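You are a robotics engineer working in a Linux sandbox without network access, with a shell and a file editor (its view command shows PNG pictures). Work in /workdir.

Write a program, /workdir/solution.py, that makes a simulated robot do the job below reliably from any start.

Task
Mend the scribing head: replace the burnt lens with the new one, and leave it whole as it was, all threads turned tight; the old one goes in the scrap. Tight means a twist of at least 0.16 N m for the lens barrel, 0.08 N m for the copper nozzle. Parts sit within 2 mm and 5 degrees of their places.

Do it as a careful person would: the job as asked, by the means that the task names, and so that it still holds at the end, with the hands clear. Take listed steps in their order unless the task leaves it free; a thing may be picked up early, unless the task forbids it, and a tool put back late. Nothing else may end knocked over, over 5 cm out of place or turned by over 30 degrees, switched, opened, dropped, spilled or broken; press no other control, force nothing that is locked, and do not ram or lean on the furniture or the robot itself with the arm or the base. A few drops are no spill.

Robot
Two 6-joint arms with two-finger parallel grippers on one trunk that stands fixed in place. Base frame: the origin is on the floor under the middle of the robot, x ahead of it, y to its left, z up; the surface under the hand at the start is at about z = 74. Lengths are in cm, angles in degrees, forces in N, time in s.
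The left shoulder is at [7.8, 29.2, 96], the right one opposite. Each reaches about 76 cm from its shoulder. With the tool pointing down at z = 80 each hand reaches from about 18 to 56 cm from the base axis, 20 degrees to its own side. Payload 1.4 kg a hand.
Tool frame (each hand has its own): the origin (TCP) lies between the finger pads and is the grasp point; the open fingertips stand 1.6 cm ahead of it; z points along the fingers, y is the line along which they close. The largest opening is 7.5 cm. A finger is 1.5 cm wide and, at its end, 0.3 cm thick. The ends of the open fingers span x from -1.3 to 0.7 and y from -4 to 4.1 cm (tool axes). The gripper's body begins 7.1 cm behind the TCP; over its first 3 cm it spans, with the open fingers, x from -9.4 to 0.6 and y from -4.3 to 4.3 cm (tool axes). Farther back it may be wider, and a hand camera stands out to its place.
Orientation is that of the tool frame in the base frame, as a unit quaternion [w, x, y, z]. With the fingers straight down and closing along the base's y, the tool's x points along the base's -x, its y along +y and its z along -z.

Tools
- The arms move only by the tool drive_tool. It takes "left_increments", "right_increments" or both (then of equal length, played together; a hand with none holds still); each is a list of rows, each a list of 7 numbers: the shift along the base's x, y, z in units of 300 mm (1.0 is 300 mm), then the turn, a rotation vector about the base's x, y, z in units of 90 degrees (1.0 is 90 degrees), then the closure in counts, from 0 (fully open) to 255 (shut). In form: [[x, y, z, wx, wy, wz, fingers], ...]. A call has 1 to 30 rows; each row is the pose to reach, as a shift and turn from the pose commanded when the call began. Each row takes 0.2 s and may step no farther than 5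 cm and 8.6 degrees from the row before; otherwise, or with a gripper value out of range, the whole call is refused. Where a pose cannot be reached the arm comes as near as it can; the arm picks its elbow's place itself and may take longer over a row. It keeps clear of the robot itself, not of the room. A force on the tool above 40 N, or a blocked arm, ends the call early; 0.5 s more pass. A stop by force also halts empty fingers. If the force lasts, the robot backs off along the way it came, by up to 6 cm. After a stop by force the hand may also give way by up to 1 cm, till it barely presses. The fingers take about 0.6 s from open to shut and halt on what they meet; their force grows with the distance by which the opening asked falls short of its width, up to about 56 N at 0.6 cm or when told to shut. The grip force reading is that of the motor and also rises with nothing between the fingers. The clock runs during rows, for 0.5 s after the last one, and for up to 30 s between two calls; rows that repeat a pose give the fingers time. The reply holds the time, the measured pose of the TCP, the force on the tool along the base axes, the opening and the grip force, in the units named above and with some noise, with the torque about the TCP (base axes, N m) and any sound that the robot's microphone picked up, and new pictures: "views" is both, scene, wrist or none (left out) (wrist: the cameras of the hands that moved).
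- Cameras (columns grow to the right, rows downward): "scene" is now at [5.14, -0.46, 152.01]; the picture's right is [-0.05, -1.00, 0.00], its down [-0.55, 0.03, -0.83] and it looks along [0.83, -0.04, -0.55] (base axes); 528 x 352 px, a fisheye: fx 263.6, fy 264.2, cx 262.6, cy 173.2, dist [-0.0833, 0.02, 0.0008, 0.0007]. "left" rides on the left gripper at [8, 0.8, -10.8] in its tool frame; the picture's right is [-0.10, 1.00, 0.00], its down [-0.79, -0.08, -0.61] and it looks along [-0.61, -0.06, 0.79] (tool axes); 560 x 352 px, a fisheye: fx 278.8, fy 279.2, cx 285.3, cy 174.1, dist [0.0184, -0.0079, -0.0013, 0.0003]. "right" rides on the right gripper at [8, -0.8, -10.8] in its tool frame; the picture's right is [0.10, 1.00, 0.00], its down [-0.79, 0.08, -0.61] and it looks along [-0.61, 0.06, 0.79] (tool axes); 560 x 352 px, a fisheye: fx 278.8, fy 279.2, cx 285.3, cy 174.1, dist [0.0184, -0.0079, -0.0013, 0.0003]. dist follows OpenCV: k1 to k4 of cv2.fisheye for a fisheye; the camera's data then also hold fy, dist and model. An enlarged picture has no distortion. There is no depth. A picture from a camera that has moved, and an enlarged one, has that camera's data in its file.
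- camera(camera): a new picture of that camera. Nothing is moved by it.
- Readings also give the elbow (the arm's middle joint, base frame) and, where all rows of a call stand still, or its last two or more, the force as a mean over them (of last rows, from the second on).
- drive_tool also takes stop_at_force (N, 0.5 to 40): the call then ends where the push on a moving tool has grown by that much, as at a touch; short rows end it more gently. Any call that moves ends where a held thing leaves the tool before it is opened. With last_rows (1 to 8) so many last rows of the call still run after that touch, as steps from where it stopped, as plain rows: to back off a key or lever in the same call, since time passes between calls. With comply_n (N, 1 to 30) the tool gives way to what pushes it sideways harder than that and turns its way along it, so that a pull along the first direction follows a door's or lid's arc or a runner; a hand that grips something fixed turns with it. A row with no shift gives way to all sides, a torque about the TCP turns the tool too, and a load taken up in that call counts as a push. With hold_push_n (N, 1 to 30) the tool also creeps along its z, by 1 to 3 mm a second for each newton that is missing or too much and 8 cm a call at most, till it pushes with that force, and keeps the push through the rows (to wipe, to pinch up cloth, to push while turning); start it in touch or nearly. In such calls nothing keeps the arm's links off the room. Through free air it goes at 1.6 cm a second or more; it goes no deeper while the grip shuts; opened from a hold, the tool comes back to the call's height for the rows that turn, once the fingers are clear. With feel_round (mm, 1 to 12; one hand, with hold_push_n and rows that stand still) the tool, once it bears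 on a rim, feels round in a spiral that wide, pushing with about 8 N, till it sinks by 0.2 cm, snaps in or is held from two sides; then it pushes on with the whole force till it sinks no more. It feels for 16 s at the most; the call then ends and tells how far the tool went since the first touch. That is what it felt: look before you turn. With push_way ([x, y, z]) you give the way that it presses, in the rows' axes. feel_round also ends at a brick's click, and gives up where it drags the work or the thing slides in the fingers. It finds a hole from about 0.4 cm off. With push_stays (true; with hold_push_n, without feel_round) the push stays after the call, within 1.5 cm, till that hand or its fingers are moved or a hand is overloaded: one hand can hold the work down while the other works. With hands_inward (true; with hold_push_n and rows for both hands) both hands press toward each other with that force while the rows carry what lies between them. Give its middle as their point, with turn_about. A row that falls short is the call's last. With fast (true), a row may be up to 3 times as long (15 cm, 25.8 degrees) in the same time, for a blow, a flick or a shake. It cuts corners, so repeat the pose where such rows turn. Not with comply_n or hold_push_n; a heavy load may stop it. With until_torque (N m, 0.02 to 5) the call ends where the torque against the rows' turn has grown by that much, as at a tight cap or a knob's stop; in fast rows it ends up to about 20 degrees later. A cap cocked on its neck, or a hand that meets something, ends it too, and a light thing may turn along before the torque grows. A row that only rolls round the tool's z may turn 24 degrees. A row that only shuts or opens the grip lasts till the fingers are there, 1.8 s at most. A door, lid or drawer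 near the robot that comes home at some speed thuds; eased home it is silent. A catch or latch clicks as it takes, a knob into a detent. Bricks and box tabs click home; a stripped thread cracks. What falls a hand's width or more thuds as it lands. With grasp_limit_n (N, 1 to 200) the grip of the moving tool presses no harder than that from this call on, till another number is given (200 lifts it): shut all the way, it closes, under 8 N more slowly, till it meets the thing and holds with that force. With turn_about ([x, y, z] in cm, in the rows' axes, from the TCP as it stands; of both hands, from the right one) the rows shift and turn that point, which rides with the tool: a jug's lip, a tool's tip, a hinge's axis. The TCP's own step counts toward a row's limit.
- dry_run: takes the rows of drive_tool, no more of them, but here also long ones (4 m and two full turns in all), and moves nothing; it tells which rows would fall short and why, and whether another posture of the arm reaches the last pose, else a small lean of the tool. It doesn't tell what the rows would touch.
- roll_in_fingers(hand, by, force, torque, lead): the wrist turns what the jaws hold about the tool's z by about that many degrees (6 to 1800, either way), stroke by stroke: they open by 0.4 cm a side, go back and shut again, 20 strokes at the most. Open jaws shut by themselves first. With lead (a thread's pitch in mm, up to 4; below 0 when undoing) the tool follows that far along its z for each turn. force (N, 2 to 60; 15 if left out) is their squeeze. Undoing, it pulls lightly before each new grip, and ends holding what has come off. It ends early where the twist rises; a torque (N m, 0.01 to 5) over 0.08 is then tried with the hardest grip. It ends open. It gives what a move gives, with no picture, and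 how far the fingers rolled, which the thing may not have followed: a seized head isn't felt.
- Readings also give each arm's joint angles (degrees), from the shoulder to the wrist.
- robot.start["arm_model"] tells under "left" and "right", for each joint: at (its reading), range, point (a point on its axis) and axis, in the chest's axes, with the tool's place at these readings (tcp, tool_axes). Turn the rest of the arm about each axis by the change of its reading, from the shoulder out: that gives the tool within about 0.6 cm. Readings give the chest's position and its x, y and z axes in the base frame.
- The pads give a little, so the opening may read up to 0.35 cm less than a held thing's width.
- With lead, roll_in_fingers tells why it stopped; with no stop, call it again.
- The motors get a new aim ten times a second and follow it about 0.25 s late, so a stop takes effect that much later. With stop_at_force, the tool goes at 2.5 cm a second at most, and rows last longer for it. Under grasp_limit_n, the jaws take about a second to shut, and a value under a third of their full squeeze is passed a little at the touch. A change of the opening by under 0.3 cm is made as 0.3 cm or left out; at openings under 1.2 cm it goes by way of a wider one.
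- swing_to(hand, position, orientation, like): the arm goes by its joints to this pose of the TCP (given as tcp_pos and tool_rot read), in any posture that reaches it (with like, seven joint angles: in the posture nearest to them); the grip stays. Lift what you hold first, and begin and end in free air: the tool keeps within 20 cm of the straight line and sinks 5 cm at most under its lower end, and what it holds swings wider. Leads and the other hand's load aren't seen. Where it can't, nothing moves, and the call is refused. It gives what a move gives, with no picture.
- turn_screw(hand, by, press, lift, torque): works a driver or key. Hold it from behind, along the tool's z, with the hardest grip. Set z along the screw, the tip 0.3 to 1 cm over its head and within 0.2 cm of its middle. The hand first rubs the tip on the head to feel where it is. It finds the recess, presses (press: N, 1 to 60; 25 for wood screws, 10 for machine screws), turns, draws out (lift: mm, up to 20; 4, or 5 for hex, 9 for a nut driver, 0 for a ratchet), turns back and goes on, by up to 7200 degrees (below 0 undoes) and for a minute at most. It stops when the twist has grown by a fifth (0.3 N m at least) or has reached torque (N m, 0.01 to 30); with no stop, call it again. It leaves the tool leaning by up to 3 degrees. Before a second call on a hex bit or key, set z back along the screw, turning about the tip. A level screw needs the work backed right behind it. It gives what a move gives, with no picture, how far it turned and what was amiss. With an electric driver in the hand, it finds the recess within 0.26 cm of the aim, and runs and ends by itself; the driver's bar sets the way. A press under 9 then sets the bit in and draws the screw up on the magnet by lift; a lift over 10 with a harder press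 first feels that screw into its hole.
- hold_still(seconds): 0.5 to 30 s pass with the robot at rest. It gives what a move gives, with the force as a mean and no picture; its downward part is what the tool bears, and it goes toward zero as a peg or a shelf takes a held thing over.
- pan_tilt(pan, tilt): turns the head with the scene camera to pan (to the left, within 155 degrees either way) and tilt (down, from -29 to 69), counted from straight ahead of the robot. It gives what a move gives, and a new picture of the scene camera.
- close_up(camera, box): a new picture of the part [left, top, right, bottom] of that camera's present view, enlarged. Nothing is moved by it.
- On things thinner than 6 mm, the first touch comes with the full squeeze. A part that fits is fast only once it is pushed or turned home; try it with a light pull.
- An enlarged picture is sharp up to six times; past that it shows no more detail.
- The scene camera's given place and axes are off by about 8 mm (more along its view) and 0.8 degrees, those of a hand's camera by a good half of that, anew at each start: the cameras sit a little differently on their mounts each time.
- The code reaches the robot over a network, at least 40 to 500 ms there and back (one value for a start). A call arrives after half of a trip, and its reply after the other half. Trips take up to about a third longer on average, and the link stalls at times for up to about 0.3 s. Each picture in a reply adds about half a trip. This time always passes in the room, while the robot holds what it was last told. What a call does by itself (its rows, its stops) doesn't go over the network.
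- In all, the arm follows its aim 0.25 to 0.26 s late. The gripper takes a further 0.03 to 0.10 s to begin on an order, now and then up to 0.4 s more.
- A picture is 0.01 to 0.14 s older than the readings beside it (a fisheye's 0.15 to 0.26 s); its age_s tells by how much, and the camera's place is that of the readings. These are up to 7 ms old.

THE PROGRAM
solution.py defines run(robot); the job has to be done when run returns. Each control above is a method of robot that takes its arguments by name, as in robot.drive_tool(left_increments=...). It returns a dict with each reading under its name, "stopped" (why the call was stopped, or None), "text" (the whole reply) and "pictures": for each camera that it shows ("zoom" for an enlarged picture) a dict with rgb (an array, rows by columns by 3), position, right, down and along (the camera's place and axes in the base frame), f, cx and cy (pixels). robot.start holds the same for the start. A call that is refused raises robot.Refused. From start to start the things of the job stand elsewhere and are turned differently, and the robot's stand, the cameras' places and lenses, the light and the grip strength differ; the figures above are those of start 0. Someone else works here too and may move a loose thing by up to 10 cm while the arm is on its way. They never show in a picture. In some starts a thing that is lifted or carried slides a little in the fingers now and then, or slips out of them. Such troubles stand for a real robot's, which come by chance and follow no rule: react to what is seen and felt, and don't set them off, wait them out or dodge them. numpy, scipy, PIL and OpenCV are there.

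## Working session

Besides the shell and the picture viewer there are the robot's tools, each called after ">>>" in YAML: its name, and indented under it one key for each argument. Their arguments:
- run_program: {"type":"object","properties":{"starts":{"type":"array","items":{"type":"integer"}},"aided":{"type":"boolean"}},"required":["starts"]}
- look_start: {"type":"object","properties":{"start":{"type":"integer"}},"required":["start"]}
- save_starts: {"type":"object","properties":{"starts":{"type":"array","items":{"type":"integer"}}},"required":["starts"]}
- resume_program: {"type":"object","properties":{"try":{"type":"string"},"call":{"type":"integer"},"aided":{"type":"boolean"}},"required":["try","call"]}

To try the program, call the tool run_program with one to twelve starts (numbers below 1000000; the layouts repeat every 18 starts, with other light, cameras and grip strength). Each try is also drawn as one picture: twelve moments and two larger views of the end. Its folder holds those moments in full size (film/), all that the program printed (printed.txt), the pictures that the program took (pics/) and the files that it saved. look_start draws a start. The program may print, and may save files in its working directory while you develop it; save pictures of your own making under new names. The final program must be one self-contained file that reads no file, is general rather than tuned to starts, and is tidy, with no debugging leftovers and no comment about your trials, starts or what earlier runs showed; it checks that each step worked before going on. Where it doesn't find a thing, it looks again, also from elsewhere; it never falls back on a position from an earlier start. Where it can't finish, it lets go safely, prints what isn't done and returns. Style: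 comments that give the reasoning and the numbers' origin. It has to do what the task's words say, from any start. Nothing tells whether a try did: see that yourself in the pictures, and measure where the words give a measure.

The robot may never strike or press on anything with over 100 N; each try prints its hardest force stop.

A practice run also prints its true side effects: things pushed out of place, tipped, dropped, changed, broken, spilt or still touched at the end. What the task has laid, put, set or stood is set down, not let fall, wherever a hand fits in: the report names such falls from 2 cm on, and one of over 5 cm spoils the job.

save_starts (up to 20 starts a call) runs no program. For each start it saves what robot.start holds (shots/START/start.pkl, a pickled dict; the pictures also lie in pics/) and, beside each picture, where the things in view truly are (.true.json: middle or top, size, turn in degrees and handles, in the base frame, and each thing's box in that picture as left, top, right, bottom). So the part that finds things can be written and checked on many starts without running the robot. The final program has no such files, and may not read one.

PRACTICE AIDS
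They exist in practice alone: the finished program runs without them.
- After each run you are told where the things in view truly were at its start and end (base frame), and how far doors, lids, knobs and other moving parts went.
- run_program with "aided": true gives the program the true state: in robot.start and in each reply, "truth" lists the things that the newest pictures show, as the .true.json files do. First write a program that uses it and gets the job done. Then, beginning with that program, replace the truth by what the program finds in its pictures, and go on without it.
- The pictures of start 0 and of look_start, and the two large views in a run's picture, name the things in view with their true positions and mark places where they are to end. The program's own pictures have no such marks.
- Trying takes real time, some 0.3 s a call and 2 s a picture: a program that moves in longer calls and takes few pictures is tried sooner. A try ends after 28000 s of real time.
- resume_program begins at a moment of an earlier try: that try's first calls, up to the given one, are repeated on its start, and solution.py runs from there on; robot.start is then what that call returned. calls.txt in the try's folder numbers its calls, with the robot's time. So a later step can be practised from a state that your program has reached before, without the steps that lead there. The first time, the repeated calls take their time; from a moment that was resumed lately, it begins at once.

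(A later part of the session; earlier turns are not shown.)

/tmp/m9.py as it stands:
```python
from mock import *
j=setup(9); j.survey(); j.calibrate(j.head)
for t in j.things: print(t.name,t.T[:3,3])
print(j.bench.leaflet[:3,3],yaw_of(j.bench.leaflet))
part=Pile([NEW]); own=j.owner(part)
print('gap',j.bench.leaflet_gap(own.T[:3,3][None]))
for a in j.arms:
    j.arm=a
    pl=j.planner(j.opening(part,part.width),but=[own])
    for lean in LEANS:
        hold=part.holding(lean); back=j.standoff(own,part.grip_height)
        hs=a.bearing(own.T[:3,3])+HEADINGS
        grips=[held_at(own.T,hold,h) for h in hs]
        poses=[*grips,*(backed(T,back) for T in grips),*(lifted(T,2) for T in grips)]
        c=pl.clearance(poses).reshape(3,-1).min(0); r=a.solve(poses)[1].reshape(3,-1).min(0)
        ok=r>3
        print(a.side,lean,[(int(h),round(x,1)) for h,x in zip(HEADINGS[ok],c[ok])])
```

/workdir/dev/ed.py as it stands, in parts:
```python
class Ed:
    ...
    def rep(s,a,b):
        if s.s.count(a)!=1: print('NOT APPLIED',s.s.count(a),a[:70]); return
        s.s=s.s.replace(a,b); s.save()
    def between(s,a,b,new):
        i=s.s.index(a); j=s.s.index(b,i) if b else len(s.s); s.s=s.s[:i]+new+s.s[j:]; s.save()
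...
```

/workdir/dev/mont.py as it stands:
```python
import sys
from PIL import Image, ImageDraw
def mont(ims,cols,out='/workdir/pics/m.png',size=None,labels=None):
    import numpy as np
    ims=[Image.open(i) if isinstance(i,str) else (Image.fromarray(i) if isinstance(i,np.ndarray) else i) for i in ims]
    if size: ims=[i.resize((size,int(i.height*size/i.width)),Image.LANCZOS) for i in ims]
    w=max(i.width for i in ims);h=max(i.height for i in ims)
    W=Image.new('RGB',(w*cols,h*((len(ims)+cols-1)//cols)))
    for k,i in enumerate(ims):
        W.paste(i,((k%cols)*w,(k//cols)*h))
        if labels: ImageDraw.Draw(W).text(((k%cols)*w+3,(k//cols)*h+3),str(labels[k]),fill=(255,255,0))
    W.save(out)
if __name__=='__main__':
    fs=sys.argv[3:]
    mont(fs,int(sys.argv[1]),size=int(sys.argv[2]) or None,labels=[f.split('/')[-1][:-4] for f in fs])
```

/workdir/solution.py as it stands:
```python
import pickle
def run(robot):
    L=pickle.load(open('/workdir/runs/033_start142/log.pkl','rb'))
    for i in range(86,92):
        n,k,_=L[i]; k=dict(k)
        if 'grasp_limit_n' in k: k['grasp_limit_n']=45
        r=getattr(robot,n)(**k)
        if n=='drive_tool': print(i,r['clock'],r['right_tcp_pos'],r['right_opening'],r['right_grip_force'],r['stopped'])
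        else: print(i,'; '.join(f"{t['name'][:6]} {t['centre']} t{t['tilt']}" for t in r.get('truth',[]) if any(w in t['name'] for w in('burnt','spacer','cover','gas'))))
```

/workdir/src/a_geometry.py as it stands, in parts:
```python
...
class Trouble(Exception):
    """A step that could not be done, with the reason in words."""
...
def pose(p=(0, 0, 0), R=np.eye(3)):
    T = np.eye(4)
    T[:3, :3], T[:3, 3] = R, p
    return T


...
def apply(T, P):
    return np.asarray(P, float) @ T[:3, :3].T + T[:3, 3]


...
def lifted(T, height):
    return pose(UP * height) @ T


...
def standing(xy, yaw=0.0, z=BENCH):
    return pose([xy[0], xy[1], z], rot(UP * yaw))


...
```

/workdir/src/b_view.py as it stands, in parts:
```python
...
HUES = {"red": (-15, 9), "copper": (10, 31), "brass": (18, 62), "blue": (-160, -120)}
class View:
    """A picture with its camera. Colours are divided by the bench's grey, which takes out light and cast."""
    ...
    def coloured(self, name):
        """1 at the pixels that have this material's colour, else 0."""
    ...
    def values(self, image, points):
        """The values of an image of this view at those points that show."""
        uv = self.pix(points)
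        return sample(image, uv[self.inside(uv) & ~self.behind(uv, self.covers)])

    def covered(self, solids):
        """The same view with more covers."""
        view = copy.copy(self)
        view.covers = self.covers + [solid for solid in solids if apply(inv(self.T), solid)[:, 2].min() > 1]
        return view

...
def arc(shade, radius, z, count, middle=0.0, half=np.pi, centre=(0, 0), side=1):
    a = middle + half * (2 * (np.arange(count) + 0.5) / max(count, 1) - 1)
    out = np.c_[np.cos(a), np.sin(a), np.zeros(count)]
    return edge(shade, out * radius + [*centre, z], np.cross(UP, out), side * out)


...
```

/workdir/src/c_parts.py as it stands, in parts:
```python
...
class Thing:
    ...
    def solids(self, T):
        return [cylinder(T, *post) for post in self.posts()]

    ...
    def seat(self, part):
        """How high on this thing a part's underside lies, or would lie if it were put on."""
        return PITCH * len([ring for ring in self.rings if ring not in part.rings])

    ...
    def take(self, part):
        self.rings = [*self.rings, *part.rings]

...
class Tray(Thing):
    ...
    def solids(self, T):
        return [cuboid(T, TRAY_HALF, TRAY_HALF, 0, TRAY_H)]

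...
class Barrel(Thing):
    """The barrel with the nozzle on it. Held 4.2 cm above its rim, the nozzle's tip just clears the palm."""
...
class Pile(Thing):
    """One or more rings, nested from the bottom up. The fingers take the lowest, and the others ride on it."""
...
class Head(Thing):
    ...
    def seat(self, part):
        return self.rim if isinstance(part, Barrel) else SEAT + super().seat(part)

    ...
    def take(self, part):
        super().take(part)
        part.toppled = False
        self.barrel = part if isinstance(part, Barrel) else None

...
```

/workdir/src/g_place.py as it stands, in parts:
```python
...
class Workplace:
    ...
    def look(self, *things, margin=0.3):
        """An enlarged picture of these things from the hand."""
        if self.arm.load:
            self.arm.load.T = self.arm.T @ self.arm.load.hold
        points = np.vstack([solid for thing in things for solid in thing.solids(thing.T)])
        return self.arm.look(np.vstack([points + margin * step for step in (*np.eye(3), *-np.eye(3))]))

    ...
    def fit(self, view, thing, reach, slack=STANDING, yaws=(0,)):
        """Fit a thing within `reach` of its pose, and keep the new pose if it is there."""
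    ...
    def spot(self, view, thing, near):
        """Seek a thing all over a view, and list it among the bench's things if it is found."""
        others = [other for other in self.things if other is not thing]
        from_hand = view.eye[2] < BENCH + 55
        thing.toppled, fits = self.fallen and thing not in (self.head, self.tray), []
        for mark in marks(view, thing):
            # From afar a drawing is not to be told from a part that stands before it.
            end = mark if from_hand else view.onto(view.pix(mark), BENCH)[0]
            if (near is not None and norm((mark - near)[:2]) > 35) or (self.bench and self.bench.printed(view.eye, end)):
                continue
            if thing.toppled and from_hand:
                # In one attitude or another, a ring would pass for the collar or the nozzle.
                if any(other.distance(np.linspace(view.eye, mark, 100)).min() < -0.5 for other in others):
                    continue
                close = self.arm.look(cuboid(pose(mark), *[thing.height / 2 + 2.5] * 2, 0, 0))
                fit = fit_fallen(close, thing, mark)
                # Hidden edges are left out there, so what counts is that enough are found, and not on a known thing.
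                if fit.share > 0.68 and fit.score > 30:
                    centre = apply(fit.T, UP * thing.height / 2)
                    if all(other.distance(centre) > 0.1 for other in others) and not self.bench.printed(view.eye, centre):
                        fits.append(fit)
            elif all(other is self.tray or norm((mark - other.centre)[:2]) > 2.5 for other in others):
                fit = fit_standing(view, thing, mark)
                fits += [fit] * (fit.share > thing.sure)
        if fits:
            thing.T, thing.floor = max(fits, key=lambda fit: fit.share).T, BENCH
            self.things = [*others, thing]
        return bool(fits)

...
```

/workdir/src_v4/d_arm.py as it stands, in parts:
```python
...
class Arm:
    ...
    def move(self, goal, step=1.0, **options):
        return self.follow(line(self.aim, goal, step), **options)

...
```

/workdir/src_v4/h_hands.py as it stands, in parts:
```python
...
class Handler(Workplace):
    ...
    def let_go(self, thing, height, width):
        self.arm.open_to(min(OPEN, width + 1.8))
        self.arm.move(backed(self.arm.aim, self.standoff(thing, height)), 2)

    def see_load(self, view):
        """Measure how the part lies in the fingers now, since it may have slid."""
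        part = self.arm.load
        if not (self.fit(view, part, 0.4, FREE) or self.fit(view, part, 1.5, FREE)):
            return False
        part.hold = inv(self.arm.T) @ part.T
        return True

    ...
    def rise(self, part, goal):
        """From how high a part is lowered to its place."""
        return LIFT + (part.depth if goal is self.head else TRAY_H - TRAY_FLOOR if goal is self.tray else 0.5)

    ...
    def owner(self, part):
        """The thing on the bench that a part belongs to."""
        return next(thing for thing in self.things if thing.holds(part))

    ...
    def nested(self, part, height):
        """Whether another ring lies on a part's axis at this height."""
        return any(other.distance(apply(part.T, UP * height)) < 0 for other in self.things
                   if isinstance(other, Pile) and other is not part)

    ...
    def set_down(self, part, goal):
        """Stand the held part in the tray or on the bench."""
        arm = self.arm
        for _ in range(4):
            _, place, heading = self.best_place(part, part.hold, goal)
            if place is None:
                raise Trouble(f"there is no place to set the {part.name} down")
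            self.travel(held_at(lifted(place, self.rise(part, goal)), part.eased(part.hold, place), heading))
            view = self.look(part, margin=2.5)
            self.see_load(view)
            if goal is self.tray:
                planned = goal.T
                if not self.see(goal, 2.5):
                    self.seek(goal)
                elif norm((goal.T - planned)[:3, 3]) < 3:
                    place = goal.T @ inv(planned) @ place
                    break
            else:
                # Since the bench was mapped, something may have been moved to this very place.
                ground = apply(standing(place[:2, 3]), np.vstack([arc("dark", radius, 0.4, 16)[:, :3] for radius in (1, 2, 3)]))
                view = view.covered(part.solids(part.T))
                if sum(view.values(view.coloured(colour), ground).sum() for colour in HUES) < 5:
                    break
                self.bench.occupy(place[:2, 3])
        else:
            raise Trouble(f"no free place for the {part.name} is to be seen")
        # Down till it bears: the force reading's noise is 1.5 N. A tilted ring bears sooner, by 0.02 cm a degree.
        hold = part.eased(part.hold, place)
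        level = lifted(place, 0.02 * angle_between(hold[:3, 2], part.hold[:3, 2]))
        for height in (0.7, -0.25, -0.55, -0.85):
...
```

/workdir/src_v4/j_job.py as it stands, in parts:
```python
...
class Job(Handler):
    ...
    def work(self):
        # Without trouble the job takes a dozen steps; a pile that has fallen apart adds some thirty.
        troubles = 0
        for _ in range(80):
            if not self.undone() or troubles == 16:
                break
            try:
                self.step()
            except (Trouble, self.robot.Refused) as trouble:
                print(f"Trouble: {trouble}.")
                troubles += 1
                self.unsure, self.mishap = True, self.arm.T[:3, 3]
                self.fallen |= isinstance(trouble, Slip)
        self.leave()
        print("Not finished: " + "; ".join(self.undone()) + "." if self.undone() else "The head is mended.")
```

```bash
cd /workdir; cat src/b_view.py; sed -n 1,60p src/a_geometry.py
```

```text
# ---------------------------------------------------------------- pictures

# Mixes of red, green and blue in which a material stands out from what lies beside it.
SHADES = {
    "dark": (-1 / 3, -1 / 3, -1 / 3), "light": (1 / 3, 1 / 3, 1 / 3), "white": (0, 0.3, 0.7),
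    "copper": (1, -0.3, -0.7), "brass": (0.3, 0.7, -1), "red": (1, -0.5, -0.5), "blue": (-1, 0, 1),
    "copper on red": (-0.3, 1, -0.7),
}
WHITE = list(SHADES).index("white")     # in shadow it is darker than the bench, so its edges count either way
# The hues of the coloured materials, in degrees. Brass has 40, but 21 where it mirrors the red tray.
HUES = {"red": (-15, 9), "copper": (10, 31), "brass": (18, 62), "blue": (-160, -120)}


class View:
    """A picture with its camera. Colours are divided by the bench's grey, which takes out light and cast."""

    def __init__(self, picture):
        self.rgb = picture["rgb"]
        self.size = np.array(self.rgb.shape[1::-1])
        axes = np.array([picture["right"], picture["down"], picture["along"]]).T
        self.given = pose(picture["position"], Rotation.from_matrix(axes).as_matrix())
        self.T = self.given
        self.focal = np.array([picture["f"], picture.get("fy", picture["f"])])
        self.centre = np.array([picture["cx"], picture["cy"]])
        self.fisheye = np.r_[np.array(picture["dist"])[::-1], 1.0] if picture.get("model") == "fisheye" else None
        pixels = self.rgb[::4, ::4].reshape(-1, 3).astype(np.float32)
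        level = pixels.mean(1)
        grey = (np.ptp(pixels, axis=1) < 0.25 * pixels.max(1)) & (level > 0.5 * np.percentile(level, 90))
        self.image = self.rgb / np.median(pixels[grey] if grey.any() else pixels + 1, axis=0)
        self.covers = []        # convex sets of points that hide what lies behind them
        self._shades = {}

    @property
    def eye(self):
        return self.T[:3, 3]

    def pix(self, P):
        c = apply(inv(self.T), np.atleast_2d(P))
        if self.fisheye is None:
            return c[:, :2] / np.maximum(c[:, 2:], 0.1) * self.focal + self.centre
        r = np.maximum(np.hypot(c[:, 0], c[:, 1]), 1e-9)
        a = np.arctan2(r, c[:, 2])
        return c[:, :2] * (a * np.polyval(self.fisheye, a * a) / r)[:, None] * self.focal + self.centre

    def rays(self, uv):
        m = (np.atleast_2d(uv) - self.centre) / self.focal
        if self.fisheye is not None:
            a = r = np.maximum(np.hypot(m[:, 0], m[:, 1]), 1e-9)
            for _ in range(8):
                a = r / np.polyval(self.fisheye, a * a)
            m = m * (np.tan(np.minimum(a, 1.5)) / r)[:, None]
        return unit(np.c_[m, np.ones(len(m))]) @ self.T[:3, :3].T

    def onto(self, uv, z):
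        """Where the rays of these pixels meet the level z."""
        rays = self.rays(uv)
        return self.eye + rays * ((z - self.eye[2]) / np.minimum(rays[:, 2:], -0.02))

    def scale(self, point):
        """Pixels to the centimetre at this point."""
        across = unit(np.cross(self.T[:3, 1], point - self.eye))
        return 10 * norm(np.diff(self.pix([point, point + 0.1 * across]), axis=0))

    def inside(self, uv, border=3):
        return ((uv > border) & (uv < self.size - 1 - border)).all(-1)

    def shade(self, name, blur=0.8):
        if (name, blur) not in self._shades:
            self._shades[name, blur] = cv2.GaussianBlur(self.image @ np.float32(SHADES[name]), (0, 0), blur)
        return self._shades[name, blur]

    def coloured(self, name):
        """1 at the pixels that have this material's colour, else 0."""
        if name not in self._shades:
            hue, saturation, value = cv2.split(cv2.cvtColor(cv2.GaussianBlur(self.image, (0, 0), 0.8), cv2.COLOR_RGB2HSV))
            if name == "white":     # in shadow it is no lighter than the bench, but always 0.08 to 0.11 warmer
                mask = (hue < 75) & (saturation > 0.045) & (saturation < 0.25) & (value > 0.85)
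            else:
                mask = (wrap(hue) > HUES[name][0]) & (wrap(hue) < HUES[name][1]) & (saturation > 0.35) & (value > 0.25)
            self._shades[name] = np.float32(mask)
        return self._shades[name]

    def values(self, image, points):
        """The values of an image of this view at those points that show."""
        uv = self.pix(points)
        return sample(image, uv[self.inside(uv) & ~self.behind(uv, self.covers)])

    def covered(self, solids):
        """The same view with more covers."""
        view = copy.copy(self)
        view.covers = self.covers + [solid for solid in solids if apply(inv(self.T), solid)[:, 2].min() > 1]
        return view

    def behind(self, uv, solids, border=3.0):
        """Which pixels fall on the outline of one of these convex sets of points, or near it."""
        hidden = np.zeros(len(uv), bool)
        for solid in solids:
            corners = cv2.convexHull(self.pix(solid).astype(np.float32))[:, 0].astype(float)
            sides = unit(np.roll(corners, -1, 0) - corners)
            normals = np.c_[sides[:, 1], -sides[:, 0]]
            normals *= np.sign(((corners - corners.mean(0)) * normals).sum(1))[:, None]
            hidden |= (uv @ normals.T - (corners * normals).sum(1)).max(1) < border
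        return hidden


def sample(image, uv):
    return ndimage.map_coordinates(image, [uv[..., 1], uv[..., 0]], order=1, mode="nearest")


# ---------------------------------------------------------------- fitting outlines to pictures
# An outline is a table with a row for each point on a part's visible edges: the point, the edge's
# direction, the way out of the material, and the index of the shade that falls off there.

def edge(shade, points, along, out):
    along, out = np.broadcast_to(along, points.shape), np.broadcast_to(out, points.shape)
    return np.c_[points, along, out, np.full(len(points), list(SHADES).index(shade))]


def arc(shade, radius, z, count, middle=0.0, half=np.pi, centre=(0, 0), side=1):
    a = middle + half * (2 * (np.arange(count) + 0.5) / max(count, 1) - 1)
    out = np.c_[np.cos(a), np.sin(a), np.zeros(count)]
    return edge(shade, out * radius + [*centre, z], np.cross(UP, out), side * out)


def bevel(shade, eye, start, end, out, radius, count):
    """The silhouette of a rounded edge whose axis runs from start to end."""
    points = start + np.linspace(0.06, 0.94, count)[:, None] * (end - start)
    along = unit(end - start)
    normal = unit(np.cross(along, points - eye))
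    normal *= np.sign(normal @ out)[:, None]
    return edge(shade, points + radius * normal, along, normal)


def placed(T, edges):
    edges = np.vstack(edges)
    return np.c_[apply(T, edges[:, :3]), edges[:, 3:6] @ T[:3, :3].T, edges[:, 6:9] @ T[:3, :3].T, edges[:, 9]]


def unhidden(view, edges, solids):
    uv = view.pix(edges[:, :3])
    return edges[view.inside(uv) & ~view.behind(uv, solids)]


def in_picture(view, edges):
    """The pixels of an outline, and its outward normals there."""
    uv = view.pix(edges[:, :3])
    along = unit(view.pix(edges[:, :3] + 0.01 * edges[:, 3:6]) - uv)
    normal = np.c_[along[:, 1], -along[:, 0]]
    out = view.pix(edges[:, :3] + 0.01 * edges[:, 6:9]) - uv
    return uv, normal * np.sign((out * normal).sum(1))[:, None]


def find_edges(view, edges, reach):
    """How far along each normal, within `reach` pixels, the shade falls most steeply, and whether it does."""
    uv, normal = in_picture(view, edges)
    steps = np.arange(-np.ceil(reach) - 1.5, np.ceil(reach) + 1.6, 0.5)
    profile = np.zeros((len(uv), len(steps)))
    for index, shade in enumerate(SHADES):
        rows = edges[:, 9] == index
        if rows.any():
            profile[rows] = sample(view.shade(shade), uv[rows, None] + steps[:, None] * normal[rows, None])
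    fall, steps = profile[:, :-2] - profile[:, 2:], steps[1:-1]
    fall = np.where(edges[:, 9:] == WHITE, np.abs(fall), fall)
    peak = (fall[:, 1:-1] >= fall[:, :-2]) & (fall[:, 1:-1] >= fall[:, 2:])
    # Near edges are favoured, and beyond a clear step more contrast counts for nothing.
    merit = np.minimum(fall[:, 1:-1], 0.12) * peak * np.exp(-0.5 * (steps[1:-1] / reach) ** 2)
    k, rows = merit.argmax(1) + 1, np.arange(len(uv))
    before, at, after = fall[rows, k - 1], fall[rows, k], fall[rows, k + 1]
    offset = steps[k] + 0.25 * np.clip((before - after) / np.minimum(before + after - 2 * at, -1e-6), -1, 1)
    return uv, normal, offset, merit.max(1) > 0.02      # 2 % of the bench's grey is above the grain


class Fit:
    """A part's pose in a view; `share` of its outline's `count` points was found there, `doubt` is the pose's covariance."""

    def __init__(self, T, share=0.0, count=0, doubt=None):
        self.T, self.share, self.doubt = T, share, doubt
        self.score = count * (2 * share - 1)        # points found less points missed


def refine(view, outline, T, slack, reach, prior=None):
    """Pull outline(view, T) on to the picture's edges. `slack` is how far the pose may well lie from
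    `prior` (shift and turn, in the base's axes), `reach` how far off the outline may be at first (cm)."""
    prior = T if prior is None else prior
    stiffness = np.diag(1 / np.square(slack))
    reach = max(3.0, reach * view.scale(T[:3, 3]))
    for reach in [*np.geomspace(reach, 3.0, 5), 2.5, 2.5]:
        edges = outline(view, T)
        if len(edges) < 12:
            return Fit(T)
        uv, normal, offset, found = find_edges(view, edges, reach)
        pull = np.stack([((view.pix(edges[:, :3] + 0.01 * e) - uv) * normal).sum(1) / 0.01 for e in np.eye(3)], 1)
        J = np.c_[pull, np.radians(np.cross(edges[:, :3] - T[:3, 3], pull))]
        step, strayed = np.zeros(6), gap(T, prior)
        for width in np.geomspace(reach, max(1.5, reach / 2.5), 4):
            # Neighbouring points err alike, so each counts as good to a quarter of the width only.
            miss = offset - J @ step
            weight = found / (1 + (2 * miss / width) ** 2) ** 2 / (width / 2) ** 2
            information = J.T @ (J * weight[:, None]) + stiffness
            step = np.linalg.solve(information, J.T @ (weight * offset) - stiffness @ strayed)
        T = nudge(T, step)
    return Fit(T, float(np.mean(found & (np.abs(offset - J @ step) < 1.5))), len(edges), np.linalg.inv(information))


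def search(view, outline, guesses, reach):
    """Slide each guess's outline over the picture by up to `reach` cm; the pose that suits the edges best."""
    best, best_score, slopes = guesses[0], -np.inf, {}
    for T in guesses:
        edges = outline(view, T)
        if len(edges) < 12:
            continue
        edges = edges[::max(1, len(edges) // 80)]
        middle = edges[:, :3].mean(0)
        uv, normal = in_picture(view, edges)
        span = reach * view.scale(middle)
        stride = int(np.clip(span / 22, 2, 5))
        count = int(span // stride)
        shifts = stride * np.mgrid[-count:count + 1, -count:count + 1].reshape(2, -1).T
        score = np.zeros(len(shifts))
        for index in np.unique(edges[:, 9]).astype(int):
            if (index, stride) not in slopes:
                slopes[index, stride] = np.gradient(view.shade(list(SHADES)[index], 0.7 * stride))
            down, right = slopes[index, stride]
            rows = edges[:, 9] == index
            at = np.clip(np.round(uv[rows]).astype(int)[:, None] + shifts, 0, view.size - 1)
            gx, gy = right[at[..., 1], at[..., 0]], down[at[..., 1], at[..., 0]]
            fall = -(gx * normal[rows, :1] + gy * normal[rows, 1:])
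            fall = np.abs(fall) if index == WHITE else fall
            # Edges that run another way count for little; a step of 20 % of the grey is a full one.
            score += np.clip(2 * fall - np.hypot(gx, gy), 0, 0.11 / stride).sum(0) * stride / len(edges)
        if score.max() > best_score:
            ray = view.rays(view.pix(middle) + shifts[score.argmax()])[0]
            best_score, best = score.max(), pose(view.eye + ray * norm(middle - view.eye) - middle) @ T
    return best


"""Mend the scribing head: replace its burnt lens with the new one.

The head stands nozzle up. In its collar sits the lens, on that a spacer ring, a cover window and a gas
ring, and over them all is screwed the barrel, which carries the nozzle. The robot unscrews the barrel
and stands it on the bench, lifts out the pile of rings, puts in the new lens and the three rings, screws
the barrel on, twists both threads tight, and sets the burnt lens down in the scrap tray.

The arms' readings are off by more than the parts' play. So every part is measured by fitting its outline
to a hand camera's picture, and is steered by what that shows of it and of its seat. Each step is chosen
from where the parts were last seen, which also covers parts that have been moved or have slipped.
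"""

import contextlib
import copy
import itertools

import cv2
import numpy as np
from scipy import ndimage
from scipy.spatial.transform import Rotation

UP = np.array([0.0, 0.0, 1.0])
BENCH = 74.0                # height of the bench top, from the task


class Trouble(Exception):
    """A step that could not be done, with the reason in words."""


class Slip(Trouble):
    """A part has left the fingers, and may have come to lie in any way."""


# ---------------------------------------------------------------- geometry
# Lengths are in cm and angles in degrees; a pose is a 4 x 4 matrix.

def unit(v):
    v = np.asarray(v, float)
    return v / np.maximum(np.linalg.norm(v, axis=-1, keepdims=True), 1e-12)


def norm(v):
    return float(np.linalg.norm(v))


def rot(v):
    return Rotation.from_rotvec(np.array(v, float), degrees=True).as_matrix()


def rotvec(R):
    return Rotation.from_matrix(R).as_rotvec(degrees=True)


def pose(p=(0, 0, 0), R=np.eye(3)):
    T = np.eye(4)
    T[:3, :3], T[:3, 3] = R, p
    return T


def inv(T):
```

```bash
cd /workdir; cat dev/tools.py dev/dbg.py dev/fits.py dev/reg_survey.py; ls runs | tail -30; df -h /workdir | tail -1
```

```text
import sys,pickle,glob,json
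sys.path.insert(0,'/workdir/dev')
from mont import mont
for _f in sorted(glob.glob('/workdir/src/[a-y]_*.py')): exec(compile(open(_f).read(),_f,'exec'))
np.set_printoptions(suppress=True,linewidth=170,precision=2)
class Fake:
    def __init__(s,start): s.start=start
def draw(view,edges=None,solids=(),im=None,gamma=0.8):
    if im is None: im=(255*np.clip(view.image/1.9,0,1)**gamma).astype(np.uint8).copy()
    for so in solids: cv2.polylines(im,[cv2.convexHull(np.clip(view.pix(so),-3000,3000).astype(np.int32))],True,(255,255,0),1)
    if edges is not None and len(edges):
        uv,n,off,found=find_edges(view,edges,2.5)
        for u,o,f in zip(uv,off,found): cv2.circle(im,tuple(np.round(u).astype(int)),1,(0,255,0) if f and abs(o)<1.5 else (255,0,255),-1)
    return im
def truths(n):
    d={}
    for c in ['scene','right','left']:
        for t in json.load(open(f'/workdir/shots/{n%18}/pics/000_{c}.true.json'))['things']: d[t['name']]=t
    return d
def replay(run):
    L=pickle.load(open(glob.glob(f'/workdir/runs/{run:03d}_*/log.pkl')[0],'rb')); return L
def survey_log(lay):
    n=lay+18
    return pickle.load(open(sorted(glob.glob(f'/workdir/runs/01[34]_start{n}/log.pkl'))[-1],'rb'))
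def all_truth(L):
    d={}
    for _,_,r in L:
        for t in r.get('truth',[]) or []: d[t['name']]=t
    return d
# ---- development only
import pickle, time
np.set_printoptions(suppress=True, linewidth=200, precision=2)
LOG=[]
class Spy:
    def __init__(s, robot, run=None, upto=0):
        import glob
        s._old=pickle.load(open(glob.glob(f'/workdir/runs/{run:03d}_*/log.pkl')[0],'rb'))[:upto+1] if run else []
        s._r=robot; s.start=s._old[0][2] if run else robot.start; s.Refused=robot.Refused; s.last=s.start; s.truth={}
        s._note('start',{},s.start)
    def _note(s,n,k,r):
        LOG.append((n,k,r)); s.last=r
        for t in r.get('truth',[]) or []: s.truth[t['name']]=t
    def __getattr__(s,n):
        f=getattr(s._r,n)
        def call(**k):
            if len(LOG)<len(s._old):
                assert s._old[len(LOG)][0]==n,(len(LOG),n,s._old[len(LOG)][0])
                r=s._old[len(LOG)][2]
            else: r=f(**k)
            s._note(n,k,r); return r
        return call
def save(): pickle.dump(LOG,open('log.pkl','wb'))
def show(arm,tag=''):
    r=arm.reply
    extra=[l for l in r['text'].split('\n') if l and not l.startswith(('left','right','chest','head pan','clock'))]
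    print(f"[{len(LOG)-1}] {tag} t {r['clock']} T {arm.T[:3,3]} hd {heading_of(arm.T):.1f} lag {gap(arm.read,arm.command)} F {arm.force} M {arm.moment} open {arm.opening} g {r[arm.side+'_grip_force']} stop {r['stopped']} {extra or ''}")
def tr(robot,*names):
    for k,t in robot.truth.items():
        if any(n in k for n in names) and 'centre' in t: print('     TRUE',k,t['centre'],t['size'],'yaw',t['yaw'],'tilt',t['tilt'],t['foot_top_z'])
# usage: fits.py run start idx|name... : draws the fitted outlines
import sys; sys.path.insert(0,'/workdir/dev')
from tools import *
d=glob.glob(f'/workdir/runs/{int(sys.argv[1]):03d}_start{sys.argv[2]}')[0]
L=pickle.load(open(d+'/log.pkl','rb')); F=pickle.load(open(d+'/fits.pkl','rb'))
want=[int(a) for a in sys.argv[3:]]; ims=[]
for i in want:
    pic=list(L[i][2]['pictures'].values())[0]; im=None
    for f in F:
        if f[0]==i:
            v=View(pic); v.T=f[3]; im=draw(v,f[4],f[7] if im is None else (),im)
    if im is None: im=draw(View(pic))
    im=cv2.resize(im,(int(500*im.shape[1]/im.shape[0]),500),interpolation=cv2.INTER_AREA)
    cv2.putText(im,f'{i} '+' '.join(f'{f[1][:5]} {f[2]:.2f}' for f in F if f[0]==i),(4,16),0,0.5,(255,255,0),1); ims.append(im)
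rows=[np.hstack(ims[i:i+3]) for i in range(0,len(ims),3)]; w=max(r.shape[1] for r in rows)
cv2.imwrite('/workdir/pics/m.png',np.vstack([np.pad(r,((0,0),(0,w-r.shape[1]),(0,0))) for r in rows])[...,::-1])
from tools import *
import time
ds=[d for d in sorted(glob.glob('/workdir/runs/0*_start*')) if int(d.split('/')[-1][:3])>=14 and glob.glob(d+'/log.pkl')]
for d in ds[int(sys.argv[1])::2]:
    L=pickle.load(open(d+'/log.pkl','rb')); t={}
    k=[i for i,x in enumerate(L) if x[0]=='pan_tilt']
    if not k: continue
    k=k[0]; pics=[]
    for x in L[k+1:]:
        if x[0]!='close_up': break
        pics.append(x[2]['pictures']['zoom'])
    for x in L[:k+5]:
        for q in x[2].get('truth',[]) or []: t[q['name']]=q
    if 'lens' not in t: continue
    j=Job(Fake(L[0][2])); t0=time.time()
    def views():
        for p in pics:
            v=View(p); v.covers=[cuboid(pose([SHELF[0]-6,0,0]),5,SHELF[1],SHELF[2]-1,SHELF[2]-1)]; yield v
    j.scan(views(),[j.head]); j.bench=Bench(View(L[k][2]['pictures']['scene']),j.head)
    j.scan(views(),j.missing()); m=j.missing()
    e=[round(norm(x.T[:2,3]-t[{'head':'scribing head','new lens':'lens'}.get(x.name,x.name)]['centre'][:2]),1) for x in j.things]
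    if m or max(e)>2.5: print(d[-12:],e,[x.name for x in m])
    else: print('.',end='',flush=True)
027_start96
028_start96
029_start73
030_start77
031_start82
032_start120
032_start121
032_start122
032_start123
032_start124
032_start125
032_start126
032_start127
032_start128
032_start129
032_start130
032_start131
033_start132
033_start133
033_start134
033_start135
033_start136
033_start137
033_start138
033_start139
033_start140
033_start141
033_start142
033_start143
034_start142
/dev/vda        252G  8.9G   73G  11% /
```

```bash
cd /workdir; cat dev/mock.py; cat dev/m9.py; cat dev/m11.py
```

```text
from tools import *
import time, os
CACHE='/workdir/dev/bench.pkl'
class MockRobot:
    class Refused(Exception): pass
    def __init__(s,start): s.start=start; s.rows=0; s.calls=0
def mock_send(arm,rows,**o):
    arm.robot.rows+=len(rows); arm.robot.calls+=1
    stopped=None
    arm.read=arm.command=rows[-1]; arm.angles=arm.solve([rows[-1]])[0][0]
    arm.opening=arm.load.width if arm.load else OPEN*(1-arm.closure/255); arm.moment=np.array([0,0,1.0]); arm.force=np.array([0,0,9.0]); return stopped
def mock_squeeze(arm,force,width): arm.closure=int(255*(1-width/OPEN)); arm.opening=width; return True
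Arm.send=mock_send; Arm.squeeze=mock_squeeze; Arm.find_fingers=lambda s:True; Arm.learn=lambda s,v,f,st:f.T
Arm.glance=lambda s:None
import tools
tools.refine=lambda v,o,T,*a,**k:Fit(T,1.0)
Head.guess=lambda s,v,T,*a:T
class NoView:
    def covered(s,x): return s
    def coloured(s,x): return 0
    def values(s,*x): return np.zeros(1)
class MJob(Job):
    def look(s,*t,**k):
        s.robot.looks=getattr(s.robot,'looks',0)+1
        if s.arm.load: s.arm.load.T=s.arm.T@s.arm.load.hold
        return NoView()
    def fit(s,view,thing,*a,**k): return True
    def scene_views(s): return iter([])
    def scan(s,views,things,near=None):
        for t in things: t.T=s.true[t.name]; s.things.append(t)
        return True
    def check_head(s,v): return True
    def came_along(s,o,part): s.look(); return False
    def off_seat(s,part): s.look(); return np.zeros(3)
    def travel(s,goal):
        a=s.arm; t0=time.time(); p=s.planner(a.opening,load=a.load); r=p.route(goal,2.0 if a.load else 3.0)
        s.trace.append(f"{(a.load.name[:3] if a.load else '')}({goal[0,3]:.0f},{goal[1,3]:.0f},{goal[2,3]:.0f} h{wrap(heading_of(goal)-a.bearing(goal[:3,3])):.0f} l{np.degrees(np.arcsin(goal[2,0])):.0f} n{len(r)}"+(f" {time.time()-t0:.1f}s" if time.time()-t0>1 else '')+")")
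        a.follow(r)
def setup(lay,move=None):
    L=survey_log(lay); t=all_truth(L); r=MockRobot(L[0][2])
    r.pan_tilt=lambda **k:[x for n,_,x in L if n=='pan_tilt'][0]
    j=MJob(r); r.job=j; j.trace=[]
    j.true={k:standing(t[n]['centre'],t[n]['yaw']) for k,n in (('head','scribing head'),('new lens','lens'),('scrap tray','scrap tray'))}
    return j
if __name__=='__main__':
    import traceback
    for lay in map(int,sys.argv[2:]):
        j=setup(lay); t0=time.time()
        try: j.work(); res='ok'
        except Trouble as e: res='TROUBLE '+str(e)+' '+' < '.join(f.name for f in traceback.extract_tb(e.__traceback__)[::-1])
        print(lay,j.arm.side,res,f'{time.time()-t0:.0f}s rows {j.robot.rows} calls {j.robot.calls} looks {j.robot.looks}',' '.join(j.trace) if sys.argv[1]=='v' or res!='ok' else '',flush=True)
from mock import *
import cProfile,pstats
j=setup(1)
for i in range(4): j.step()
j.head.rings=[]; j.withdraw()
part=Pile([ABOVE_LENS[1]]); part.toppled=True; part.T=standing((36,1))@pose(UP*RING_H,rot([180,0,0])); j.things.append(part)
def go():
    for n in range(3):
        t0=time.time(); j.tidy(); print(part.T[:3,3],part.T[:3,2],time.time()-t0,flush=True)
        if not part.toppled: break
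cProfile.run('go()','/tmp/p'); pstats.Stats('/tmp/p').sort_stats('cumtime').print_stats(22)
from mock import *
j=setup(1)
for i in range(4): j.step()
j.head.rings=[]; j.withdraw()
part=Pile([ABOVE_LENS[1]]); part.toppled=True; part.T=standing((36,1))@pose(UP*RING_H,rot([180,0,0])); j.things.append(part)
print([(t.name,t.T[:2,3]) for t in j.things], j.bench.leaflet[:2,3], j.arm.side)
back=j.standoff(part,1.6)
pl=j.planner(j.opening(part,part.width),but=[part])
print('pick',[(l,round(c[0],1),round(c[1])) for l in ANY_LEAN for c in [pl.best(part.T,part.holding(l),back,2)] if np.isfinite(c[0])])
P=j.places(part,j.arm)
print([(round(c,1),p[:2,3].round().tolist(),p[:3,2].round(1).tolist()) for c,p in P if np.isfinite(c)])
for l in (-142.5,-135,-127.5,127.5,135,142.5):
    print(l,j.best_place(part,part.holding(l),j.arm,[x for x in P if x[0]<50])[0])
```

```bash
cd /workdir; cp -r src src_v5; cat > /tmp/e1.py <<'EOF'
import sys; sys.path.insert(0,'/workdir/dev')
from ed import Ed
e=Ed('h_hands.py')
e.between("        if rest:\n            arm.move(lifted(start, 1.0), 0.4)","    def set_down(self",'''        if rest:
            arm.move(lifted(start, 1.0), 0.4)
        elif part.toppled and self.nested(part, -0.5):
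            start = pose(2 * SPIGOT * part.T[:3, 2]) @ start
            arm.move(start, 0.4)
        if rest and isinstance(part, Barrel) and self.came_along(owner, part):
            arm.move(start, 0.4)
            owner.take(part)
            self.let_go(owner, owner.seat(part) + part.grip_height, part.width)
            owner.thread.undone -= 360
            raise Trouble("the barrel still hangs on its thread")
        arm.move(lifted(start, self.rise(part, owner)), 0.8)

    def came_along(self, head, barrel):
        """With the barrel lifted by a centimetre: whether the head has risen with it."""
        view, before = self.look(head, barrel), head.T
        self.see_load(view)
        risen = self.fit(view, head, 1.2, FREE) and head.T[2, 3] > before[2, 3] + 0.5
        head.T = before
        return risen

''')
EOF
cat dev/ed.py
```

```text
class Ed:
    def __init__(s,name): s.f='/workdir/src/'+name; s.s=open(s.f).read()
    def rep(s,a,b):
        if s.s.count(a)!=1: print('NOT APPLIED',s.s.count(a),a[:70]); return
        s.s=s.s.replace(a,b); s.save()
    def between(s,a,b,new):
        i=s.s.index(a); j=s.s.index(b,i) if b else len(s.s); s.s=s.s[:i]+new+s.s[j:]; s.save()
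    def save(s): open(s.f,'w').write(s.s)
```

```bash
cd /workdir; cat >> /tmp/e1.py <<'EOF'
e.rep('''            view = self.look(part, margin=2.5)
            self.see_load(view)
''','''            view = self.look(part, margin=2.5)
            # Rings can drop out of a pile unfelt, as the fingers shut on the next one.
            self.fallen |= not self.see_load(view)
''')
e.rep('''                if sum(view.values(view.coloured(colour), ground).sum() for colour in HUES) < 5:''',
'''                colours = [*HUES, "white"] if self.fallen else HUES
                if sum(view.values(view.coloured(colour), ground).sum() for colour in colours) < 5:''')
e=Ed('j_job.py')
e.rep('''                self.fallen |= isinstance(trouble, Slip)''','''                self.fallen |= isinstance(trouble, Slip) or troubles > 2''')
e=Ed('b_view.py')
e.rep("self.T, self.share, self.doubt = T, share, doubt","self.T, self.share, self.count, self.doubt = T, share, count, doubt")
e=Ed('g_place.py')
e.rep('''                fits += [fit] * (fit.share > thing.sure)''','''                # Half a ring's outline would suit a corner of the tray, or the nozzle behind a finger.
                fits += [fit] * (fit.share > thing.sure and fit.count > 55)''')
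EOF
python3 /tmp/e1.py
cat > dev/t_white.py <<'EOF'
from tools import *
# ground check in the set-down views of earlier runs: how many points read as white or coloured
import re
for d in sorted(glob.glob('/workdir/runs/03[23]_start*')):
    L=pickle.load(open(d+'/log.pkl','rb')); F=pickle.load(open(d+'/fits.pkl','rb'))
    txt=open(d+'/dbg.txt').read().split('\n'); out=[]
    for i,l in enumerate(txt):
        if ' set_down ' in l:
            n=[int(m.split()[0]) for m in txt[i+1:i+8] if ' fit ' in m]
            if not n: continue
            f=[x for x in F if x[0]==n[0]][0]
            v=View(list(L[n[0]][2]['pictures'].values())[0]); v.T=f[3]; v.covers=f[7]
            part=Barrel() if f[1]=='barrel' else Pile(f[8][0]); 
            ground=apply(standing(f[5][:2,3]),np.vstack([arc("dark",r,0.4,16)[:,:3] for r in (1,2,3)]))
            v=v.covered(part.solids(f[5]))
            out.append((f[1][:3],round(f[2],2),len(v.values(v.coloured('white'),ground)),round(float(v.values(v.coloured('white'),ground).sum()),1),round(float(sum(v.values(v.coloured(c),ground).sum() for c in HUES)),1)))
    print(d[-3:],out)
EOF
cd dev; python3 t_white.py
```

```text
120 [('bar', 0.87, 16, 0.0, 0.0), ('bur', 0.93, 30, 0.0, 0.0), ('bur', 0.97, 41, 0.0, 41.0)]
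121 [('bar', 1.0, 17, 0.0, 0.0), ('bur', 0.92, 30, 0.0, 0.0), ('bur', 0.94, 42, 0.0, 42.0)]
122 [('bar', 0.93, 17, 0.0, 0.0), ('bur', 0.84, 32, 0.0, 0.0), ('bur', 0.95, 39, 0.0, 39.0)]
123 [('bar', 0.98, 17, 0.0, 0.0), ('bur', 0.72, 32, 0.0, 0.0), ('bur', 0.94, 41, 0.0, 41.0)]
124 [('bar', 0.96, 16, 0.0, 0.0), ('bur', 0.77, 30, 0.0, 0.0), ('bur', 0.97, 39, 0.0, 39.0)]
125 [('bar', 1.0, 16, 0.0, 0.0), ('bur', 0.95, 31, 0.0, 0.0), ('bur', 0.95, 38, 0.0, 38.0)]
126 [('bar', 0.8, 16, 0.0, 0.0), ('bur', 0.82, 30, 0.0, 0.0), ('bur', 0.95, 42, 0.0, 42.0)]
127 [('bar', 0.94, 15, 0.0, 0.0), ('bur', 0.83, 30, 0.0, 0.0), ('bur', 0.97, 42, 0.0, 42.0)]
128 [('bar', 0.85, 16, 0.0, 0.0), ('bur', 0.92, 29, 0.0, 0.0), ('bur', 0.98, 37, 0.0, 37.0)]
129 [('bar', 0.78, 17, 0.0, 0.0), ('bur', 0.85, 29, 0.0, 0.0), ('bur', 0.94, 39, 0.0, 39.0)]
130 [('bar', 0.96, 16, 0.0, 0.0), ('bur', 0.69, 31, 0.0, 0.0), ('bur', 1.0, 39, 0.0, 39.0)]
131 [('bar', 1.0, 16, 0.0, 0.0), ('bur', 0.85, 30, 0.0, 0.0), ('bur', 0.93, 43, 0.0, 43.0)]
132 [('bar', 0.96, 15, 0.0, 0.0), ('bur', 0.85, 29, 0.0, 0.0), ('bur', 0.98, 42, 0.0, 42.0)]
133 [('bar', 1.0, 16, 0.0, 0.0), ('bur', 0.85, 30, 0.0, 0.0), ('bur', 0.98, 38, 0.0, 38.0)]
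134 [('bar', 0.87, 16, 0.0, 0.0), ('bur', 0.85, 32, 0.0, 0.0)]
135 [('bar', 1.0, 16, 0.0, 0.0), ('bur', 0.87, 30, 0.0, 0.0), ('new', 1.0, 48, 0.0, 0.0), ('bur', 0.98, 37, 0.0, 37.0)]
136 [('bar', 0.91, 16, 0.0, 0.0), ('bur', 0.86, 31, 0.0, 0.0), ('bur', 0.98, 42, 0.0, 42.0)]
137 [('bar', 1.0, 18, 0.0, 0.0), ('bur', 0.86, 32, 0.0, 0.0), ('bur', 0.98, 39, 0.0, 39.0)]
138 [('bar', 0.96, 16, 0.0, 0.0), ('bur', 0.89, 31, 0.0, 0.0), ('bur', 0.95, 39, 0.0, 39.0)]
139 [('bar', 1.0, 17, 0.0, 0.0), ('bur', 0.94, 31, 0.0, 0.0), ('bur', 0.97, 40, 0.0, 40.0)]
140 [('bar', 0.96, 17, 0.0, 0.0), ('bur', 0.83, 31, 0.0, 0.0), ('bur', 1.0, 39, 0.0, 39.0)]
141 [('bar', 1.0, 16, 0.0, 0.0), ('bur', 0.83, 32, 0.0, 0.0), ('bur', 0.89, 44, 0.0, 44.0)]
142 [('bar', 1.0, 16, 0.0, 0.0), ('bur', 0.39, 30, 9.0, 0.0)]
143 [('bar', 0.98, 16, 0.0, 0.0), ('bur', 0.68, 29, 0.0, 0.0), ('bur', 0.97, 38, 0.0, 38.0)]
```

```bash
cd /workdir; cat > /tmp/e2.py <<'EOF'
import sys; sys.path.insert(0,'/workdir/dev')
from ed import Ed
e=Ed('h_hands.py')
e.rep('''                colours = [*HUES, "white"] if self.fallen else HUES
                if sum(view.values(view.coloured(colour), ground).sum() for colour in colours) < 5:''',
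'''                if sum(view.values(view.coloured(colour), ground).sum() for colour in (*HUES, "white")) < 5:''')
EOF
python3 /tmp/e2.py; grep -nE "spot|!!" runs/033_start142/dbg.txt | head -24 | cut -c1-150; cd dev; export OMP_NUM_THREADS=1; (python3 reg_survey.py 0 > /tmp/rs0.txt 2>&1 &  python3 reg_survey.py 1 > /tmp/rs1.txt 2>&1; wait); cat /tmp/rs0.txt /tmp/rs1.txt
```

```text
2:   4   spot head 4 [ 30.6 -10.3  81.3] axis [-0.   -0.01  1.  ] toppled False
4:   4   spot new lens 1 [ 30.3 -21.3  74.9] axis [ 0. -0.  1.] toppled False
5:   5   spot scrap tray 0 [32.   7.8 75.1] axis [-0. -0.  1.] toppled False
80:  96   !! the burnt lens with what is on it is not where or as it was
101: 103   spot gas ring 1 [43.2 -3.  74.9] axis [ 0. -0.  1.] toppled False
108: 118   spot cover window 1 [38.7  5.8 74.9] axis [ 0. -0.  1.] toppled False
111: 122   spot burnt lens 1 [ 53.6 -31.2  74.9] axis [ 0. -0.  1.] toppled False
119: 136   spot spacer ring 1 [38.4 -3.6 74.9] axis [ 0. -0.  1.] toppled False
168: 172   !! the spacer ring does not seem to sit right
179: 179   !! the cover window is not where or as it was
204: 213   spot cover window 1 [41.1 -3.8 74.9] axis [-0. -0.  1.] toppled False
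210: 216   !! the cover window is not where or as it was
236: 250   spot cover window 1 [41.1 -3.7 74.8] axis [-0.   -0.01  1.  ] toppled False
242: 253   !! the cover window is not where or as it was
267: 287   spot cover window 1 [41.1 -3.8 74.9] axis [-0. -0.  1.] toppled False
273: 290   !! the cover window is not where or as it was
298: 324   spot cover window 1 [41.1 -3.8 74.8] axis [ 0.   -0.01  1.  ] toppled False
304: 327   !! the cover window is not where or as it was
329: 361   spot cover window 1 [41.1 -3.8 74.9] axis [ 0. -0.  1.] toppled False
335: 364   !! the cover window is not where or as it was
360: 398   spot cover window 1 [41.1 -3.8 74.8] axis [-0. -0.  1.] toppled False
366: 401   !! the cover window is not where or as it was
391: 435   spot cover window 1 [41.2 -3.8 74.8] axis [ 0.   -0.01  1.  ] toppled False
397: 438   !! the cover window is not where or as it was
/014_start23 [1.0, 1.2] ['scrap tray']
/014_start31 [1.2, 1.3] ['new lens']
.../016_start23 [1.0, 1.1] ['scrap tray']
./017_start23 [1.0, 1.1] ['scrap tray']
......../020_start77 [0.9, 0.8] ['scrap tray']
......./024_start77 [0.9, 0.8] ['scrap tray']
../030_start77 [0.9, 0.8] ['scrap tray']
....032_start128 [2.5, 2.2, 2.8] []
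........./014_start34 [0.3, 0.3] ['scrap tray']
.........../020_start73 [2.5, 3.2, 2.6] []
......021_start113 [2.7, 3.0, 2.9] []
.../029_start73 [2.5, 3.2, 2.6] []
.......033_start133 [0.8, 0.8] ['scrap tray']
.....
```

```bash
cd /workdir; cat > /tmp/e2.py <<'EOF'
import sys; sys.path.insert(0,'/workdir/dev')
from ed import Ed
e=Ed('g_place.py')
e.rep('''                # Half a ring's outline would suit a corner of the tray, or the nozzle behind a finger.
                fits += [fit] * (fit.share > thing.sure and fit.count > 55)''','''                # Half of a ring's 80 points would suit a corner of the tray too, or the nozzle behind a finger.
                fits += [fit] * (fit.share > thing.sure and (fit.count > 55 or not thing.rings))''')
EOF
python3 /tmp/e2.py; cd dev; export OMP_NUM_THREADS=1; (python3 reg_survey.py 0 > /tmp/rs0.txt 2>&1 &  python3 reg_survey.py 1 > /tmp/rs1.txt 2>&1; wait); cat /tmp/rs0.txt /tmp/rs1.txt; (python3 mock.py q 0 1 2 3 4 5 6 7 8 > /tmp/m0.txt 2>&1 & python3 mock.py q 9 10 11 12 13 14 15 16 17 > /tmp/m1.txt 2>&1; wait); grep -v mended /tmp/m0.txt /tmp/m1.txt | cut -c1-100
```

```text
./014_start31 [1.2, 1.3] ['new lens']
..............................032_start128 [2.5, 2.2, 2.8] []
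........./014_start34 [0.3, 0.3] ['scrap tray']
.........../020_start73 [2.5, 3.2, 2.6] []
......021_start113 [2.7, 3.0, 2.9] []
.../029_start73 [2.5, 3.2, 2.6] []
............./tmp/m0.txt:0 left ok 19s rows 936 calls 134 looks 55 
/tmp/m0.txt:1 right ok 18s rows 944 calls 131 looks 54 
/tmp/m0.txt:2 right ok 13s rows 923 calls 131 looks 54 
/tmp/m0.txt:3 right ok 12s rows 942 calls 134 looks 55 
/tmp/m0.txt:4 right ok 14s rows 982 calls 131 looks 54 
/tmp/m0.txt:5 left ok 15s rows 917 calls 131 looks 54 
/tmp/m0.txt:6 left ok 11s rows 915 calls 134 looks 55 
/tmp/m0.txt:7 left ok 12s rows 932 calls 131 looks 54 
/tmp/m0.txt:8 right ok 16s rows 978 calls 134 looks 55 
/tmp/m1.txt:9 right ok 21s rows 1019 calls 143 looks 59 
/tmp/m1.txt:10 right ok 17s rows 934 calls 131 looks 54 
/tmp/m1.txt:11 right ok 13s rows 938 calls 131 looks 54 
/tmp/m1.txt:12 right ok 12s rows 928 calls 131 looks 54 
/tmp/m1.txt:13 left ok 12s rows 917 calls 131 looks 54 
/tmp/m1.txt:14 right ok 14s rows 938 calls 131 looks 54 
/tmp/m1.txt:15 right ok 17s rows 975 calls 131 looks 54 
/tmp/m1.txt:16 right ok 13s rows 937 calls 131 looks 54 
/tmp/m1.txt:17 right ok 13s rows 911 calls 131 looks 54 
```

```bash
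cd /workdir; cat src/*.py > solution.py; python3 -c "import ast;ast.parse(open('solution.py').read())"; grep -nE "open\(|truth|pickle" solution.py; wc solution.py; cp solution.py solution_v5.py
```

```text
  2147  13501 107325 solution.py
```

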